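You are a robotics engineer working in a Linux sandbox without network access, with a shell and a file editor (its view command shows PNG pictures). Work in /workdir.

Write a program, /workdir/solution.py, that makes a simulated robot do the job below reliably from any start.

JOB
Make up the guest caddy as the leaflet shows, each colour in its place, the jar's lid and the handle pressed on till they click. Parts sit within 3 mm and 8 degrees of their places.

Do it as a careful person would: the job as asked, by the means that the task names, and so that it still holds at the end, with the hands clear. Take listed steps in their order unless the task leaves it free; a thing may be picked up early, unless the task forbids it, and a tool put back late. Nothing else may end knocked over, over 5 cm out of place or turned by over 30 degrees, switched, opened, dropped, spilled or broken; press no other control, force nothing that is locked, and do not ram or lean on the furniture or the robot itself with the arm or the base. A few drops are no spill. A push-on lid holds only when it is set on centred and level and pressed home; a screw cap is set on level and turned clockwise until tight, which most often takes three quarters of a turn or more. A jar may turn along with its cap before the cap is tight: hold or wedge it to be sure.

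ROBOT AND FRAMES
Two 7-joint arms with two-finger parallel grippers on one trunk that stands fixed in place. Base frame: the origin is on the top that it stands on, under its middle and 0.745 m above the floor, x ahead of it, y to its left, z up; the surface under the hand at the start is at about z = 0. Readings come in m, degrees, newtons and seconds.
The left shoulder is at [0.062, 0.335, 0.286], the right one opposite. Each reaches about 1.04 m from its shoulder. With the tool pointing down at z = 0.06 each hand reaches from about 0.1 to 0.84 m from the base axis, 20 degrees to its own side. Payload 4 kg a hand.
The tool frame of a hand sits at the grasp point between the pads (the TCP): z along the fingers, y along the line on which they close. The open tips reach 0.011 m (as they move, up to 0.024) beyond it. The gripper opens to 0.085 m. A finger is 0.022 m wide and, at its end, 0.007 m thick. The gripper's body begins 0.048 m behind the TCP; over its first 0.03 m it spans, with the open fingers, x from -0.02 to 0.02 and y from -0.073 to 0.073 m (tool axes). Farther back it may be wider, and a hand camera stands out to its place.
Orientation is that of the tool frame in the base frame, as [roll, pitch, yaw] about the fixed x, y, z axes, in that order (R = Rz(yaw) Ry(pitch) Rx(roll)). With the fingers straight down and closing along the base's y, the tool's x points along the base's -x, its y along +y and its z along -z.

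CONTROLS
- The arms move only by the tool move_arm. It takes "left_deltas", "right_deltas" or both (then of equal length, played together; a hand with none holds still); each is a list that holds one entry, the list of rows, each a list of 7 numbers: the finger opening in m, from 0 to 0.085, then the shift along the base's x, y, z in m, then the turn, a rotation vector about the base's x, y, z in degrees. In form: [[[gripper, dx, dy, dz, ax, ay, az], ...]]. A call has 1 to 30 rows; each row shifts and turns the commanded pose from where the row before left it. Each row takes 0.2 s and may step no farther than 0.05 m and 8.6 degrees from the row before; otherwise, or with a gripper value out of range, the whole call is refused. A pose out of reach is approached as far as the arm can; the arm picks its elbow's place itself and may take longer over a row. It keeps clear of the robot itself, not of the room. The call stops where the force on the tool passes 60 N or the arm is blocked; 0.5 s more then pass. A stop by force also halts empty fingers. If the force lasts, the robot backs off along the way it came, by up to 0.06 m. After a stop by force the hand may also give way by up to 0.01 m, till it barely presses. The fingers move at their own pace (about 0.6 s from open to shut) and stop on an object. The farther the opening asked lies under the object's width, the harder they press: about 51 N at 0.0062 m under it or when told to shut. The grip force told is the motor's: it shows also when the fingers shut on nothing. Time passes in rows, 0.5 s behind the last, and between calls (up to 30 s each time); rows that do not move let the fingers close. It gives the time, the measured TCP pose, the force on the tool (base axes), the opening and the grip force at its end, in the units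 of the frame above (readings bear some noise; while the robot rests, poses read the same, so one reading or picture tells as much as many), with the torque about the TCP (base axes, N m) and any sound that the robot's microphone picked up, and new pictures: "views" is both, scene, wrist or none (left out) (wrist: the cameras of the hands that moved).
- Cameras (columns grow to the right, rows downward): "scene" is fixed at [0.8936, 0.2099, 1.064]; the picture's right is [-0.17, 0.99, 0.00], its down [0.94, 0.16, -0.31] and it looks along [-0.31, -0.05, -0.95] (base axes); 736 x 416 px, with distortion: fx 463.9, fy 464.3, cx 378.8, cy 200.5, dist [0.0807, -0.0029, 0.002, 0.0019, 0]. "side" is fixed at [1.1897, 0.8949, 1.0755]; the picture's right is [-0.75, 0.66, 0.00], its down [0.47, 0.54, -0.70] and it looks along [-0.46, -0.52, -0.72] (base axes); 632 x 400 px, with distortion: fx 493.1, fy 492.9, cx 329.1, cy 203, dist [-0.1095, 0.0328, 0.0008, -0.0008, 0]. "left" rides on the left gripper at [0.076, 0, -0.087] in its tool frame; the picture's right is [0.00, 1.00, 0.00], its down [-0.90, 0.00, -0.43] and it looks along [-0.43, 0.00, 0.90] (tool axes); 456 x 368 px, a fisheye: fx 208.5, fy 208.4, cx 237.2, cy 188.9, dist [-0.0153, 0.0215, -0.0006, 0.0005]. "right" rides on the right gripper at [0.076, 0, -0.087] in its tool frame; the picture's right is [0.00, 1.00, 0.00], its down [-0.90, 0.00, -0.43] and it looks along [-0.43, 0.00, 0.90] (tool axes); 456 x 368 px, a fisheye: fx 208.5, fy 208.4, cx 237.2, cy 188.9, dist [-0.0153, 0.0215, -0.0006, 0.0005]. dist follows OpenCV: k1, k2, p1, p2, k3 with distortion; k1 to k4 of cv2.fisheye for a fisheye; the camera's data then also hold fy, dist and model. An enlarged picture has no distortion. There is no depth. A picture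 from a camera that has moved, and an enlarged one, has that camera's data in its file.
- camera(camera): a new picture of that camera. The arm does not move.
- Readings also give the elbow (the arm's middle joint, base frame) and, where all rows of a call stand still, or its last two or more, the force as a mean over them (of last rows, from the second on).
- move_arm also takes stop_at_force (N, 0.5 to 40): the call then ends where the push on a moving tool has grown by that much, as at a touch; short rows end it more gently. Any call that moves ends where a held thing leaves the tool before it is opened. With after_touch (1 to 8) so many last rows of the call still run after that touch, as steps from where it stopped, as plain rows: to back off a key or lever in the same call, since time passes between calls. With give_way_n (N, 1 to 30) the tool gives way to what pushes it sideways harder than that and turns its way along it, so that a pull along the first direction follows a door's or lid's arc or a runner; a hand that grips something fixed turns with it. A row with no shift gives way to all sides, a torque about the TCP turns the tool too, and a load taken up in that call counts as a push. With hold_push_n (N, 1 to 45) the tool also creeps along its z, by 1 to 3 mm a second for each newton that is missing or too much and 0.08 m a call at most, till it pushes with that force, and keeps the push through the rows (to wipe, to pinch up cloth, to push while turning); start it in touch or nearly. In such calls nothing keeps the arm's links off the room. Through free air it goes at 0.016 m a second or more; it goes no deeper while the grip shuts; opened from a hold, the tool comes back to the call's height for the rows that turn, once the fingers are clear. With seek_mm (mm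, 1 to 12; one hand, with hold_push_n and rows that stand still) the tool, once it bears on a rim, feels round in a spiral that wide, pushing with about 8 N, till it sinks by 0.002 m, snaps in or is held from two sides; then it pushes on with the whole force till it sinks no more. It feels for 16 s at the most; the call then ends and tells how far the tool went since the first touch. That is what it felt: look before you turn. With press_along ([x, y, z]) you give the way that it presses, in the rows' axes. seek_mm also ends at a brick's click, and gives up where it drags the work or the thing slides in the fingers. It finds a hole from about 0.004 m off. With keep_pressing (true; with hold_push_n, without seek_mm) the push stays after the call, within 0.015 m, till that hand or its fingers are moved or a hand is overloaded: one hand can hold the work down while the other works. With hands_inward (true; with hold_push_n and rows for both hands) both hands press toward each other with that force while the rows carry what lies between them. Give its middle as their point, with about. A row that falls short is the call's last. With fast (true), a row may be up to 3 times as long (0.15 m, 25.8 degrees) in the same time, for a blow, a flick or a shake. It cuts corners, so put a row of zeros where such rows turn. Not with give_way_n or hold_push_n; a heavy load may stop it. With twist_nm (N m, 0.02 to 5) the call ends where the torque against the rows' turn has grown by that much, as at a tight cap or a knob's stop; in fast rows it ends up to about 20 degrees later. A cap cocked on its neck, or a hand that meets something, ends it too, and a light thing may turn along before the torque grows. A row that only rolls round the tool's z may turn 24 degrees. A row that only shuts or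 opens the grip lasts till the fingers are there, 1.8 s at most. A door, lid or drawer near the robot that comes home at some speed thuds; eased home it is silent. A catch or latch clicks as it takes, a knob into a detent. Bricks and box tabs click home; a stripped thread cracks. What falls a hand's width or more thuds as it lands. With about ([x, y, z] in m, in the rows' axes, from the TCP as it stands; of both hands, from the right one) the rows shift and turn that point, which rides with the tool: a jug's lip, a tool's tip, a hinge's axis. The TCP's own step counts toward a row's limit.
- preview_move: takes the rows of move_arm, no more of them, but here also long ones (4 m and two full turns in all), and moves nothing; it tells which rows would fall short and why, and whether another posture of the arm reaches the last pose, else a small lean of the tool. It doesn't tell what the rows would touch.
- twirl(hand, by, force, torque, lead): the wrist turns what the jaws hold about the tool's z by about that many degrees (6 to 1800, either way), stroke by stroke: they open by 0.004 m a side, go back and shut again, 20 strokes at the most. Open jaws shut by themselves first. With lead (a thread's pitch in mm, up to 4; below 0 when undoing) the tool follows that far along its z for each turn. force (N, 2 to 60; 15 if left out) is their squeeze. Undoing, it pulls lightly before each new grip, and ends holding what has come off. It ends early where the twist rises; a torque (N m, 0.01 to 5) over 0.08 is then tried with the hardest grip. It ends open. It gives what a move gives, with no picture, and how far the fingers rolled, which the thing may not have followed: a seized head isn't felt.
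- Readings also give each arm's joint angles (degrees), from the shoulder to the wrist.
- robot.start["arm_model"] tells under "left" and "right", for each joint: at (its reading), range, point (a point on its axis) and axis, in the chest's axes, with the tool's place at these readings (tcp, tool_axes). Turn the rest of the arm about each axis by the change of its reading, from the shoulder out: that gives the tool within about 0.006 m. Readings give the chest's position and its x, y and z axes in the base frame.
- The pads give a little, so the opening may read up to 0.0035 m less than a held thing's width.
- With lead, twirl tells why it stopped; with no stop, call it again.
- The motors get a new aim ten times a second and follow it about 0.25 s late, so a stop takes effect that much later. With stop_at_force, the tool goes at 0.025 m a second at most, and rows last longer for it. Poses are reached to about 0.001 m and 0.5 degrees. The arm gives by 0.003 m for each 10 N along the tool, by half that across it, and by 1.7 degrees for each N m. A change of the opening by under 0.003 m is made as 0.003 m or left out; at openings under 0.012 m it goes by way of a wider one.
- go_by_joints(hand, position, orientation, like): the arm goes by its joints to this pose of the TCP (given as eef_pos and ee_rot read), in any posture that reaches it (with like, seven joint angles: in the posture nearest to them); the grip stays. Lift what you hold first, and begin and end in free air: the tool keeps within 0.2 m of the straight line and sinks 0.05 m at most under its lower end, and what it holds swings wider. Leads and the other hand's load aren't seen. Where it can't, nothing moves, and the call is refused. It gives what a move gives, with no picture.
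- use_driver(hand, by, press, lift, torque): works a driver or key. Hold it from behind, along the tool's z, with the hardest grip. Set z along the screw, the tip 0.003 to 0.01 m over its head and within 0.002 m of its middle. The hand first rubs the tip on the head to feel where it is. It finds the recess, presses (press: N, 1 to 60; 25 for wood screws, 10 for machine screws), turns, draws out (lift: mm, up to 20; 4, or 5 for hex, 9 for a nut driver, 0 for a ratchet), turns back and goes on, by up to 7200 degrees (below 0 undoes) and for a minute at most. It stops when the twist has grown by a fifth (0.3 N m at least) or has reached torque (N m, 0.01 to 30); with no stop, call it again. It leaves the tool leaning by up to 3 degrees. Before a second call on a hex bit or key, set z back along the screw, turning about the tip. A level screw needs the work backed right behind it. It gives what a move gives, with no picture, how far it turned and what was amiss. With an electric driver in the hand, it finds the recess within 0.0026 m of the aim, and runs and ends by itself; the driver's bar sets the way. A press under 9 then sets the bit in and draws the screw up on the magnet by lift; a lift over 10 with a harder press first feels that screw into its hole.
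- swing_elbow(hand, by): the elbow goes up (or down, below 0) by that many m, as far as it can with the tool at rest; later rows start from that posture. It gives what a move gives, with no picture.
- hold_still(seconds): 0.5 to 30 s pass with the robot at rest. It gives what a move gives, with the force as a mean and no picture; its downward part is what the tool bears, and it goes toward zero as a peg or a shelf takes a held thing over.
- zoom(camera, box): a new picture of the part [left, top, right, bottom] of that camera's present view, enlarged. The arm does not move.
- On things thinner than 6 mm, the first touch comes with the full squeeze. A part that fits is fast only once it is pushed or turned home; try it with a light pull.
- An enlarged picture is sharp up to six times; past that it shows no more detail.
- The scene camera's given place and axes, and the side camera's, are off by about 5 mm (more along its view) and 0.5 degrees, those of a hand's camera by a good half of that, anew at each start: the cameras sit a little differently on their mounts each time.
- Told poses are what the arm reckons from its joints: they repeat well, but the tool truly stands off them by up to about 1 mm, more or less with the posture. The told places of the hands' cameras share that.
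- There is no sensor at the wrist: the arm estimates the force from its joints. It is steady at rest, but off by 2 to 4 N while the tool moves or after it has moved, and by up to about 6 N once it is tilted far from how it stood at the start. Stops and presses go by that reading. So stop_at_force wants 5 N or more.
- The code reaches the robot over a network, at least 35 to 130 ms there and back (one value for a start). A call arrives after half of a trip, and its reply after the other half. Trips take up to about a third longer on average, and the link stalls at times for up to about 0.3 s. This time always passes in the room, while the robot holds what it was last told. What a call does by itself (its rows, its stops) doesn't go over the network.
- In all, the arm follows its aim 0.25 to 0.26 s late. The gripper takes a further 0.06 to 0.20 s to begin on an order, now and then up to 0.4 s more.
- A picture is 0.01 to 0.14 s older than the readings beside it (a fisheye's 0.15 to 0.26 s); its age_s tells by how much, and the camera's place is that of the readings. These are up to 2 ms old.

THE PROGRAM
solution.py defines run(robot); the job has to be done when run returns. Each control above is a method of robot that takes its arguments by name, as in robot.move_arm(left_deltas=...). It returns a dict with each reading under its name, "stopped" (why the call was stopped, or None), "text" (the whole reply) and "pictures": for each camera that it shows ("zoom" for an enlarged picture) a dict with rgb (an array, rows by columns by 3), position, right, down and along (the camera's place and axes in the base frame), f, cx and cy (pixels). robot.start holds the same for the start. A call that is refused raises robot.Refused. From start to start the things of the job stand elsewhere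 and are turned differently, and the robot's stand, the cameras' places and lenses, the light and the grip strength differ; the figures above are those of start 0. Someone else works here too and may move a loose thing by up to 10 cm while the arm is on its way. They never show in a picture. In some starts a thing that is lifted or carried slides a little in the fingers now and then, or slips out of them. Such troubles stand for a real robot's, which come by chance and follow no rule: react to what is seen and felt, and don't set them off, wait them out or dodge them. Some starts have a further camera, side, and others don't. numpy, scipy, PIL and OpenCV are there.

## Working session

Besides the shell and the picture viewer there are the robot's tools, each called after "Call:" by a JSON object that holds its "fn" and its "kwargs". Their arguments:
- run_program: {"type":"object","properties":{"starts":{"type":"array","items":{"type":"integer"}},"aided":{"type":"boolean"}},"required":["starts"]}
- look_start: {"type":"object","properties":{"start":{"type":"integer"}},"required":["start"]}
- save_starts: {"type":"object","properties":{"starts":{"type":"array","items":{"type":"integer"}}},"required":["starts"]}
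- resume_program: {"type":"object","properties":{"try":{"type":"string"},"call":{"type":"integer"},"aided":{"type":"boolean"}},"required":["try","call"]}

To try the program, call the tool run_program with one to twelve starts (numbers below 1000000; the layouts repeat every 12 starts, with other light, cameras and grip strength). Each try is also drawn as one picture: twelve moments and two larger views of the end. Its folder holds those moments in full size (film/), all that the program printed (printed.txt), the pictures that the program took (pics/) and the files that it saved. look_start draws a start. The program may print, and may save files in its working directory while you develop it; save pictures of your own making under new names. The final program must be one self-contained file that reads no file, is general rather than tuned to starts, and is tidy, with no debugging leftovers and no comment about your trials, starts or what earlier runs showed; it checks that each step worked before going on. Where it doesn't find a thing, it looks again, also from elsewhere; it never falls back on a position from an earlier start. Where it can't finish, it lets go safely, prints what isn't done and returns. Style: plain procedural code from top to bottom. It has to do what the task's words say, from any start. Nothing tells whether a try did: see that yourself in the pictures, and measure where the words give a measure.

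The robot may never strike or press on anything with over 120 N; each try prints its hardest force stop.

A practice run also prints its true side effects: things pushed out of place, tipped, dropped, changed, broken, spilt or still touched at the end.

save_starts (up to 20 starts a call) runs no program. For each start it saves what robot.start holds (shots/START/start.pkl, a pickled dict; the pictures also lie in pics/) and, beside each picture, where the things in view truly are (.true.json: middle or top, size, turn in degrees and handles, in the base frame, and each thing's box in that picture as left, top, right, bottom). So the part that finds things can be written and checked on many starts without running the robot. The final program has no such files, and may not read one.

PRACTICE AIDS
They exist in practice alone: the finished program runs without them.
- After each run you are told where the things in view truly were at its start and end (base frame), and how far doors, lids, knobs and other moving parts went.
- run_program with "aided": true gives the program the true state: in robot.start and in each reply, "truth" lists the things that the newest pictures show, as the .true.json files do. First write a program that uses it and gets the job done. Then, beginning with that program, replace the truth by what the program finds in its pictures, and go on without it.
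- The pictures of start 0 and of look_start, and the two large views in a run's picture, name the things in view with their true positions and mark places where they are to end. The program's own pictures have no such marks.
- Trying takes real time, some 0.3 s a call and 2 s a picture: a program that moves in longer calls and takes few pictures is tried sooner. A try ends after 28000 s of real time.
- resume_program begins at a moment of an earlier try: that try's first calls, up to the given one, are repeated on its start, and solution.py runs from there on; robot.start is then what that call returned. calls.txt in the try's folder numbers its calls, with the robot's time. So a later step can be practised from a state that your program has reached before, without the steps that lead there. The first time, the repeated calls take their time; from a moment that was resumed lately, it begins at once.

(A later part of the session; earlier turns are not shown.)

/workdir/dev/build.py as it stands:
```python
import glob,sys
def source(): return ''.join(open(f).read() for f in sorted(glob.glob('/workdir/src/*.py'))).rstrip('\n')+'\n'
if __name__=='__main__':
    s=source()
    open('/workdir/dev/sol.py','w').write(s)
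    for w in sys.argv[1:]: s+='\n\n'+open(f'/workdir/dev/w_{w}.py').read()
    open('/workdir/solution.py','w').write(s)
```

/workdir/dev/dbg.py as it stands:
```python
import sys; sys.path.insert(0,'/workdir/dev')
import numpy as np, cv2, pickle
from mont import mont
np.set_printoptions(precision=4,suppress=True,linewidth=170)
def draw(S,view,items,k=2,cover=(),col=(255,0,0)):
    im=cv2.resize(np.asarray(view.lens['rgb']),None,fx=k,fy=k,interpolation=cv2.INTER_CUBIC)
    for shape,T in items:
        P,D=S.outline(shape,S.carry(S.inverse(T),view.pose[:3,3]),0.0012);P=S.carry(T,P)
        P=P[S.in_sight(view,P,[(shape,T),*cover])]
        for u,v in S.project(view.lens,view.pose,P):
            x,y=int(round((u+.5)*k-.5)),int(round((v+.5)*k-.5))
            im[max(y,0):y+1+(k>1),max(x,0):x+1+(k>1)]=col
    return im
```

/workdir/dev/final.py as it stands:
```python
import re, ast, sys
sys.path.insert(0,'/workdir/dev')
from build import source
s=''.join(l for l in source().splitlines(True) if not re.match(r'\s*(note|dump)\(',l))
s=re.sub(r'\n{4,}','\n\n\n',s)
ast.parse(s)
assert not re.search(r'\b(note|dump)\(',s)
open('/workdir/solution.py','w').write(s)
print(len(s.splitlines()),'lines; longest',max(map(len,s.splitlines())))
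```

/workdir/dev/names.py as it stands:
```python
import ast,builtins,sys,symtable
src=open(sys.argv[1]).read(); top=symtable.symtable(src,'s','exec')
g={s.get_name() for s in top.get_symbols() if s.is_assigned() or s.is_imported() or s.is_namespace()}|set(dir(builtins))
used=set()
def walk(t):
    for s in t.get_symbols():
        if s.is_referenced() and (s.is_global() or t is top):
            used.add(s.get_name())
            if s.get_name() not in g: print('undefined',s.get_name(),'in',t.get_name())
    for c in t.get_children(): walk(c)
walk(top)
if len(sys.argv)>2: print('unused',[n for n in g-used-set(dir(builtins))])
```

```bash
cd /workdir; cut -c1-170 runs/046_start1034/log.txt | grep -v "   at \|   fit" | head -50
```

```text
[116] STEP long divider t 248.5 real 277
[121]     search long divider 0.7569 0.7611 [77.24 -2.84 -0.43 -0.08  0.23  0.05]
[122]     search long divider 0.4061 0.5 [77.13 86.15 -0.17  0.    0.41 -0.  ]
[123]     search long divider 0.3868 0.1736 [ 72.04 -91.63   0.76  -0.09  -0.04  -3.02]
[124]     search long divider 1.0229 0.8653 [76.4   0.61  2.95 -0.2  90.05  0.02]
[136] dump round 1 long divider
[136]    mould 0.8146
[136]    mould 0.8053
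[136] find_again long divider 0.9625 [ 109.56   -1.58    2.69  105.69    0.12 -145.63]
[136]    TRUE long divider [92.3  -0.58  7.  ] tilt 76 ('tilt', 72, 'miss', array([ 0.1, -1.5,  1. ]))
[136] plan long divider nudge left None None None
[149]     search long divider 0.5829 0.3851 [ 78.26 -84.37  -0.08  -0.02   0.01   2.46]
[150]     search long divider 0.3893 0.3443 [  69.93 -177.35   -0.43   -0.08    0.01  173.18]
[151]     search long divider 0.3353 0.226 [71.73 17.12  0.08  0.11  0.35  2.01]
[152]     search long divider 0.963 0.8916 [ 79.18 -83.7    3.1   -2.05  89.85   2.  ]
[164] dump round 2 long divider
[164]    mould 0.8382
[164] find_again long divider 0.9414 [ 113.12  -82.29    3.78  126.61    2.9  -124.89]
[164]    TRUE long divider [ 95.15 -84.02   3.  ] tilt 90 ('tilt', 91, 'miss', array([ 1.3, -0.1,  0.5]))
[164] plan long divider offer right 0.034 0.047 9.4903
[181] grip 34.0 29.8 7.0
[190] plan over ('rest', np.float64(11.700096088185843), array([-0.  , -0.05,  0.04]))
[202] grip 6.0 36.9 7.0
[218]   ! move_arm ['stopped in row 18 (left hand): touch']
[218] put long divider short -0.4079 slide 0.0 off [-0.32 -0.26 -0.41  0.19  0.28 -0.41] [0.3, -0.8, 3.3]
[225] plan long divider place left 0.006 0.012 10.7439
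[241] grip 6.0 36.0 7.0
[253]   ! move_arm ['stopped in row 7 (left hand): touch']
[253] put long divider short 24.244 slide 0.0 off [ 0.21 -0.45 24.24 -0.01 -0.15  0.09] [-0.6, -2.7, -0.3]
[259]   ! move_arm ['stopped in row 14 (left hand): touch']
[259] put long divider short 8.4088
[260]   ! move_arm ['stopped in row 5 (left hand): touch']
[260] put long divider short 0.0 slide 0.0 off [ 0.5   0.16  8.21  0.32 -0.36  0.02] [0.5, -1.2, 1.4]
[271]   ! move_arm ['stopped in row 5 (left hand): touch']
[271] press [1.4 0.2 2.1] [ 0.55 -0.13  0.73  0.07  0.07  0.1 ] 0
[272] press [1.7 1.3 3.6] [ 0.05  0.37  0.73 -0.14 -0.28  0.1 ] 0
[273] press [1.3 1.1 6.6] [ 0.15  0.17  0.73 -0.14 -0.42  0.1 ] 0
[274] press [ 1.1  0.7 10. ] [ 0.15  0.17  0.73 -0.21 -0.5   0.1 ] 0
[275] press [ 1.9  0.8 14.8] [ 0.05  0.27  0.63 -0.28 -0.71  0.1 ] 0
[276] press [ 0.8  1.6 18.5] [ 0.05  0.27  0.63 -0.35 -0.78  0.1 ] 0
[277] press [ 0.3  1.  21.9] [-0.05  0.27  0.63 -0.42 -0.85  0.1 ] 0
[278] press [ 0.2  2.1 25.5] [-0.05  0.27  0.53 -0.42 -0.99  0.1 ] 0
[279] press [ 0.   1.5 28.7] [-0.15  0.27  0.53 -0.56 -1.13  0.1 ] 0
[280] press [-1.2  2.1 32.3] [-0.05  0.17  0.53 -0.49 -1.2   0.11] 0
[280] felt proud 13.5105
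[285] plan long divider place left 0.006 0.019 15.6614
[302] grip 6.0 35.8 7.0
[313] put long divider short -0.0716 slide 0.0 off [-0.05 -0.11 -0.07 -0.49  0.14 -0.13] [-2.2, 0.3, 4.7]
[325]   ! move_arm ['stopped in row 5 (left hand): touch']
[325] press [0.7 0.4 1.2] [ 0.37 -0.19 -0.55 -0.21 -0.07 -0.1 ] 0
```

View /workdir/runs/046_start1034/film.png

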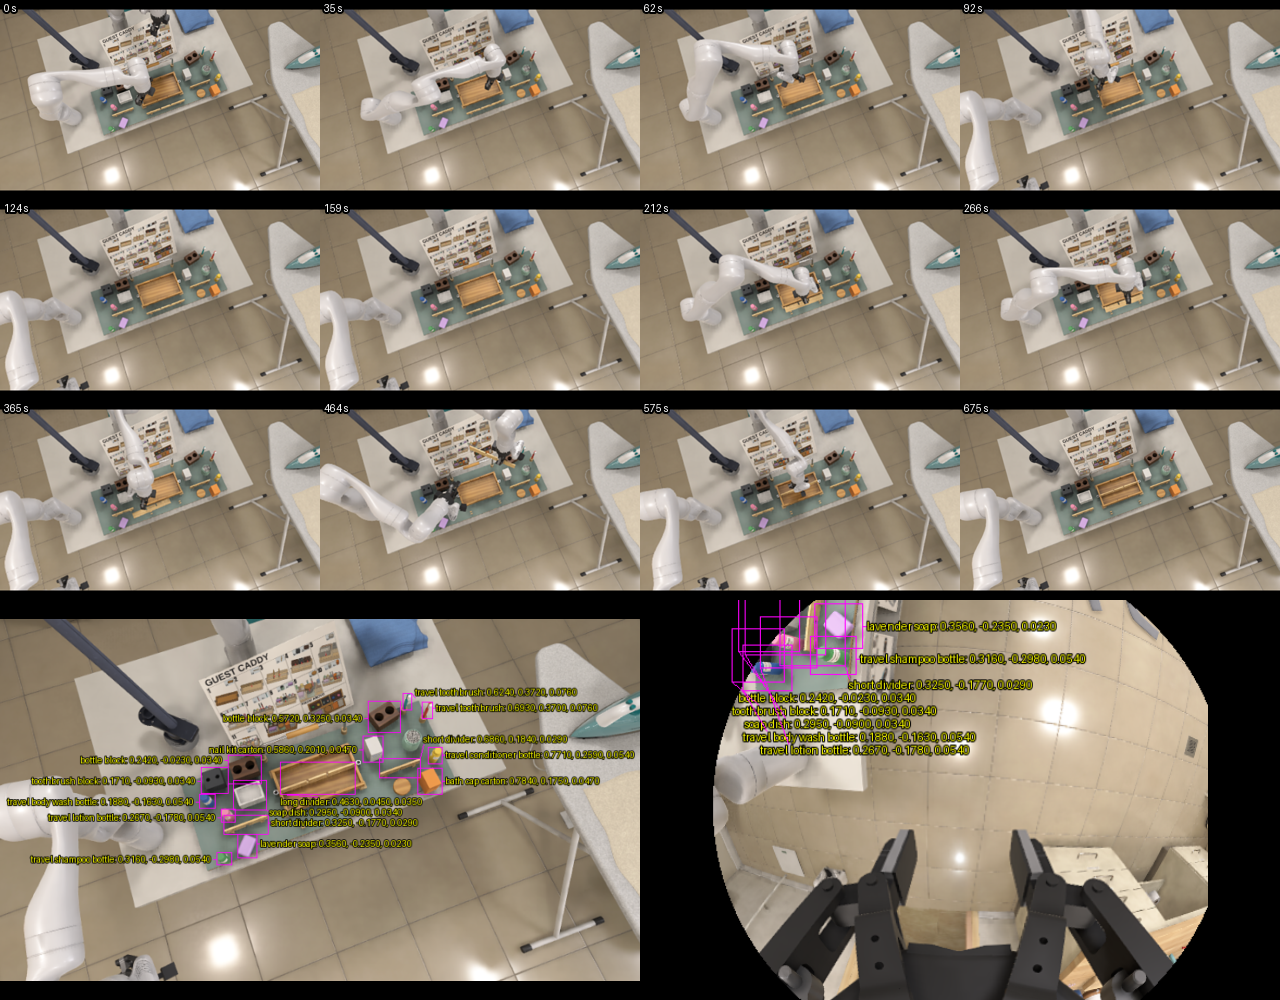

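```bash
cd /workdir && python3 dev/final.py && python3 dev/names.py solution.py; grep -n "note\|dump\|open(\|pickle\|truth" solution.py | head; sed -n 1,300p solution.py
```

```text
2287 lines; longest 146
552:def note_mat_colour(view):
1233:        note_mat_colour(view)
1242:        note_mat_colour(view)
"""Makes up the guest caddy in the order of its leaflet.

Every part has a small model of its edges. The parts are found by colour, measured by fitting
the model to enlarged pictures, measured again in the hand, and lowered in under force watch.
The tray's frame has its origin on the mat under the tray's middle, x toward the front row,
y along the tray. A part's frame has its origin in the middle of its underside.
"""
from contextlib import suppress
from functools import cache
from itertools import accumulate, product
from types import SimpleNamespace

import cv2
import numpy as np
from scipy.ndimage import map_coordinates
from scipy.optimize import least_squares
from scipy.spatial import cKDTree
from scipy.spatial.transform import Rotation

MM = 0.001
DEG = np.pi / 180
UP = np.array([0.0, 0.0, 1.0])
HANDS = ("left", "right")
SHOULDER = {"left": np.array([0.062, 0.335, 0.286]), "right": np.array([0.062, -0.335, 0.286])}
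UPPER_ARM, FOREARM, HAND_LENGTH = 0.421, 0.314, 0.307
ARM_REACH = 0.705
OPEN = 0.085
MAT_Z = 0.012
FLOOR = 6

state = SimpleNamespace()


class Stuck(Exception):
    """The job cannot go on."""


# ---------------------------------------------------------------- frames

def frame(x=0.0, y=0.0, z=0.0, yaw=0.0):
    pose = np.eye(4)
    pose[:3, :3] = Rotation.from_euler("z", yaw, degrees=True).as_matrix()
    pose[:3, 3] = x, y, z
    return pose


def twist(six):
    """The pose that shifts by six[:3] and turns by the rotation vector six[3:]."""
    pose = np.eye(4)
    pose[:3, :3] = Rotation.from_rotvec(six[3:]).as_matrix()
    pose[:3, 3] = six[:3]
    return pose


def turned(axis, degrees):
    return twist(np.r_[0, 0, 0, np.eye(3)[axis] * degrees * DEG])


def inverse(pose):
    return np.linalg.inv(pose)


def carry(pose, points):
    return np.asarray(points) @ pose[:3, :3].T + pose[:3, 3]


def raised(pose, height):
    return frame(z=height) @ pose


def backed(pose, distance):
    return pose @ frame(z=-distance)


def yaw_of(pose):
    """Heading of a pose, taken from its y axis, which is level for parts and tools alike."""
    return np.degrees(np.arctan2(-pose[0, 1], pose[1, 1]))


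def tilt_of(pose):
    return np.degrees(np.arccos(np.clip(pose[2, 2], -1, 1)))


def turn_between(start, end):
    return Rotation.from_matrix(end[:3, :3] @ start[:3, :3].T).as_rotvec(degrees=True)


def pointing_down(x, y, z, yaw):
    return frame(x, y, z, yaw) @ turned(1, 180)


# ---------------------------------------------------------------- models, in mm

def block(middle, half, edges=True):
    return ("box" if edges else "mass", np.array(middle) * MM, np.array(half) * MM)


def rod(middle, radius, half, axis=2, ends=False):
    return ("drum" if ends else "rod", np.array(middle) * MM, radius * MM, half * MM, axis)


def line(start, end):
    return ("line", np.array(start) * MM, np.array(end) * MM)


def ring(middle, radius):
    return ("ring", np.array(middle) * MM, radius * MM)


def rectangle(a, b, z):
    return [edge for s in (-1, 1) for edge in (line((s * a, -b, z), (s * a, b, z)),
                                               line((-a, s * b, z), (a, s * b, z)))]


def tray_shape():
    shape = rectangle(73, 130, 32) + rectangle(64.2, 121.1, 32) + rectangle(64.2, 121.2, FLOOR - 0.3)
    for s in (-1, 1):
        shape += [block((s * 68.6, 0, 16), (4.4, 130, 16), False),
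                  block((0, s * 125.5, 16), (73, 4.5, 16), False),
                  rod((0, s * 137.5, 18), 7.55, 12.5), ring((0, s * 137.5, 32.5), 7.55),
                  ring((0, s * 137.5, 32.5), 5.5), ring((0, s * 137.5, 30.4), 4.4)]
        for side in (-3.7, 3.7):
            shape.append(line((side, s * 121, 32), (side, s * 125, 32)))
            shape += [line((s * 64.2, y + side, 32), (s * 68.2, y + side, 32)) for y in (-33, 33)]
    return shape


def divider_shape(half_length, notches, low, high):
    shape = [block((0, 0, 17), (3, half_length, 16.8))]
    for y in [notch + side for notch in notches for side in (-3.5, 3.5)]:
        shape += [line((x, y, low), (x, y, high)) for x in (-3, 3)]
        shape += [line((-3, y, z), (3, y, z)) for z in (low, high)]
    return shape


def holder_shape(half_length, hole_y, hole_radius):
    holes = [ring((0, s * hole_y, 21.95 + end * (22.05 - depth)), hole_radius + 1.2 - depth)
             for s, end, depth in product((-1, 1), (-1, 1), (0, 1.2))]
    return [block((0, 0, 21.9), (28.75, half_length, 21.8))] + holes


def soap_shape(radius=6.5):
    core = np.array([19.8, 30.8, 10.8]) - radius
    shape = []
    for k in range(3):
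        u, v = np.eye(3)[(k + 1) % 3], np.eye(3)[(k + 2) % 3]
        shape.append(block((0, 0, 10.8), core + radius * np.eye(3)[k], False))
        shape += [rod((a * u + b * v) * core + (0, 0, 10.8), radius, core[k], k) for a in (-1, 1) for b in (-1, 1)]
    return shape


def handle_shape():
    shape = [rod((0, 0, 125.6), 8.9, 49.7, 1, True)]
    for s in (-1, 1):
        shape += [rod((0, s * 137.4, 53), 3.8, 53), rod((0, s * 85, 125.8), 3.7, 35, 1),
                  block((0, s * 130, 116), (4, 10, 10), False)]
    return shape


SHAPES = {
    "tray": tray_shape(),
    "long divider": divider_shape(124.4, (-33, 33), 17, 33.8),
    "short divider": divider_shape(67.4, (0,), 0.1, 17),
    "bottle block": holder_shape(40.85, 20.65, 14.1),
    "brush block": holder_shape(28.5, 15, 5.5),
    "dish": [block((0, 0, 22), (28.5, 40.6, 21.7))],
    "bottle": [rod((0, 0, 31.7), 13.6, 31.1, 2, True), rod((0, 0, 75.4), 10.9, 7.9, 2, True),
               rod((0, 0, 65), 10, 3)],
    "brush": [rod((0, 0, 48), 4.9, 48), block((0, 0, 114.7), (2.3, 4.7, 13)),
              block((6.5, 0, 116.6), (4.15, 4.15, 10.1))],
    "jar": [rod((0, 0, 25.6), 27.75, 25.4, 2, True), rod((0, 0, 54.7), 24.55, 3.8),
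            ring((0, 0, 58.5), 24.55), ring((0, 0, 58.5), 22.5)],
    "lid": [rod((0, 0, 6.6), 27.45, 6.5, 2, True), ring((0, 0, 14.9), 26), ring((0, 0, 0.1), 24.8)],
    "soap": soap_shape(),
    "carton": [block((0, 0, 35), (27.35, 19.85, 34.8))],
    "handle": handle_shape(),
}

RECESS = [block((0, 0, 22), (28.5, 40.6, 21.7), False)] + rectangle(23, 34.2, 43.6)

# What holds a part where it first stands, and stays there.
STANDS = {
    "tray": [block((a * 70, b * 126, 6), (12, 14, 6)) for a in (-1, 1) for b in (-1, 1)],
    "long divider": [block((0, s * 92, 6), (9.5, 7, 6)) for s in (-1, 1)],
    "short divider": [block((0, s * 47, 6), (9.5, 7, 6)) for s in (-1, 1)],
    "brush": [rod((0, 0, 15), 11, 15)],
    "handle": [rod((0, s * 137.5, 13), 10, 13) for s in (-1, 1)],
}


# Points on the slope behind the mat that the leaflet stays behind, in the tray's frame.
LEAFLET = cKDTree([(-0.157 - 0.11 * rise, y, 0.3 * rise - MAT_Z)
                   for rise in np.linspace(0, 1, 60) for y in np.linspace(-0.3, 0.3, 75)])


def tip_of(opening):
    """How far the finger tips reach beyond the TCP: they swing on an arc."""
    return np.sqrt(0.0575 ** 2 - (0.037 - (0.0854 - opening) / 2) ** 2) - 0.033


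@cache
def gripper_shape(opening):
    """Boxes round the fingers, knuckles, body, camera and wrist, in the tool's frame."""
    pad, tip = opening / MM / 2, tip_of(opening) / MM
    spans = [(-20, 20, -65, 65, -90, -52), (-40, 40, -40, 40, -150, -63),
             (40, 100, -24, 24, -125, -72), (-48, 48, -48, 48, -320, -130)]
    for low, high, depth, x in ((0, 13, 7.5, 11), (13, 24, 11, 11), (24, 38, 17, 14), (38, 62, 32, 20)):
        inner = pad + (3 if low >= 38 else 0)
        spans += [(-x, x, *sorted((s * inner, s * (pad + depth))), tip - high, tip - low) for s in (-1, 1)]
    spans = np.array(spans, float)
    return [block((s[::2] + s[1::2]) / 2, (s[1::2] - s[::2]) / 2, False) for s in spans]


def extent(piece):
    """Middle and half sizes of the box round a solid piece of a model; None for a mere edge."""
    if piece[0] in ("box", "mass"):
        return piece[1], piece[2]
    if piece[0] in ("rod", "drum"):
        return piece[1], np.where(np.arange(3) == piece[4], piece[3], piece[2])
    return None


CORNERS = np.array([(a, b, c) for a in (-1, 1) for b in (-1, 1) for c in (-1, 1)])


def bounds(shape):
    """Middle and half sizes of the box round a whole model."""
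    corners = np.vstack([e[0] + CORNERS * e[1] for e in map(extent, shape) if e])
    return (corners.max(0) + corners.min(0)) / 2, (corners.max(0) - corners.min(0)) / 2


def middle_of(part):
    return carry(part.pose, bounds(SHAPES[part.kind])[0])


def outline(shape, eye, step):
    """Points on the edges and silhouettes of a model as seen from eye, and the edges' directions."""
    points, directions = [], []

    def add_line(start, end):
        length = np.linalg.norm(end - start)
        count = max(min(6, int(length / (0.9 * MM)) + 1), int(length / step))
        margin = min(0.2, 0.0015 / length)
        points.append(start + np.linspace(margin, 1 - margin, count)[:, None] * (end - start))
        directions.append(np.tile((end - start) / length, (count, 1)))

    def add_ring(middle, radius, k):
        u, v = np.eye(3)[(k + 1) % 3], np.eye(3)[(k + 2) % 3]
        angle = np.linspace(0, 2 * np.pi, max(16, int(2 * np.pi * radius / step)), endpoint=False)[:, None]
        points.append(middle + radius * (np.cos(angle) * u + np.sin(angle) * v))
        directions.append(np.cos(angle) * v - np.sin(angle) * u)

    for kind, first, *rest in shape:
        if kind == "line":
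            add_line(first, rest[0])
        elif kind == "ring":
            add_ring(first, rest[0], 2)
        elif kind == "box":
            for k in range(3):
                for corner in CORNERS[CORNERS[:, k] < 0]:
                    add_line(first + corner * rest[0], first + (corner + 2 * np.eye(3)[k]) * rest[0])
        elif kind in ("rod", "drum"):
            radius, half, k = rest
            axis = np.eye(3)[k]
            toward = (eye - first) * (1 - axis)
            distance = np.linalg.norm(toward)
            for s in (-1, 1):
                if kind == "drum":
                    add_ring(first + s * half * axis, radius, k)
                if distance > radius:
                    near = radius / distance
                    flank = radius * (near * toward + s * np.sqrt(1 - near ** 2) * np.cross(axis, toward)) / distance
                    add_line(first + flank - half * axis, first + flank + half * axis)
    return np.vstack(points), np.vstack(directions)


def hidden_by(shape, pose, eye, points, swell=-0.3 * MM):
    """Which of the points lie behind a model at that pose, as seen from eye."""
    back = inverse(pose)
    eye = carry(back, eye)
    rays = carry(back, points) - eye
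    rays[np.abs(rays) < 1e-9] = 1e-9
    hidden = np.zeros(len(rays), bool)
    for piece in shape:
        if not extent(piece):
            continue
        middle, half = extent(piece)
        origin = eye - middle
        a, b = (-half - swell - origin) / rays, (half + swell - origin) / rays
        enter, leave = np.minimum(a, b).max(1), np.maximum(a, b).min(1)
        if piece[0] in ("rod", "drum"):
            flat = np.arange(3) != piece[4]
            square, mixed = (rays[:, flat] ** 2).sum(1), rays[:, flat] @ origin[flat]
            root = np.sqrt(np.maximum(mixed ** 2 - square * (origin[flat] @ origin[flat] - (piece[2] + swell) ** 2), 0))
            enter, leave = np.maximum(enter, (-mixed - root) / square), np.minimum(leave, (root - mixed) / square)
        hidden |= (enter < leave) & (enter < 1) & (leave > 0)
    return hidden


# ---------------------------------------------------------------- pictures
```

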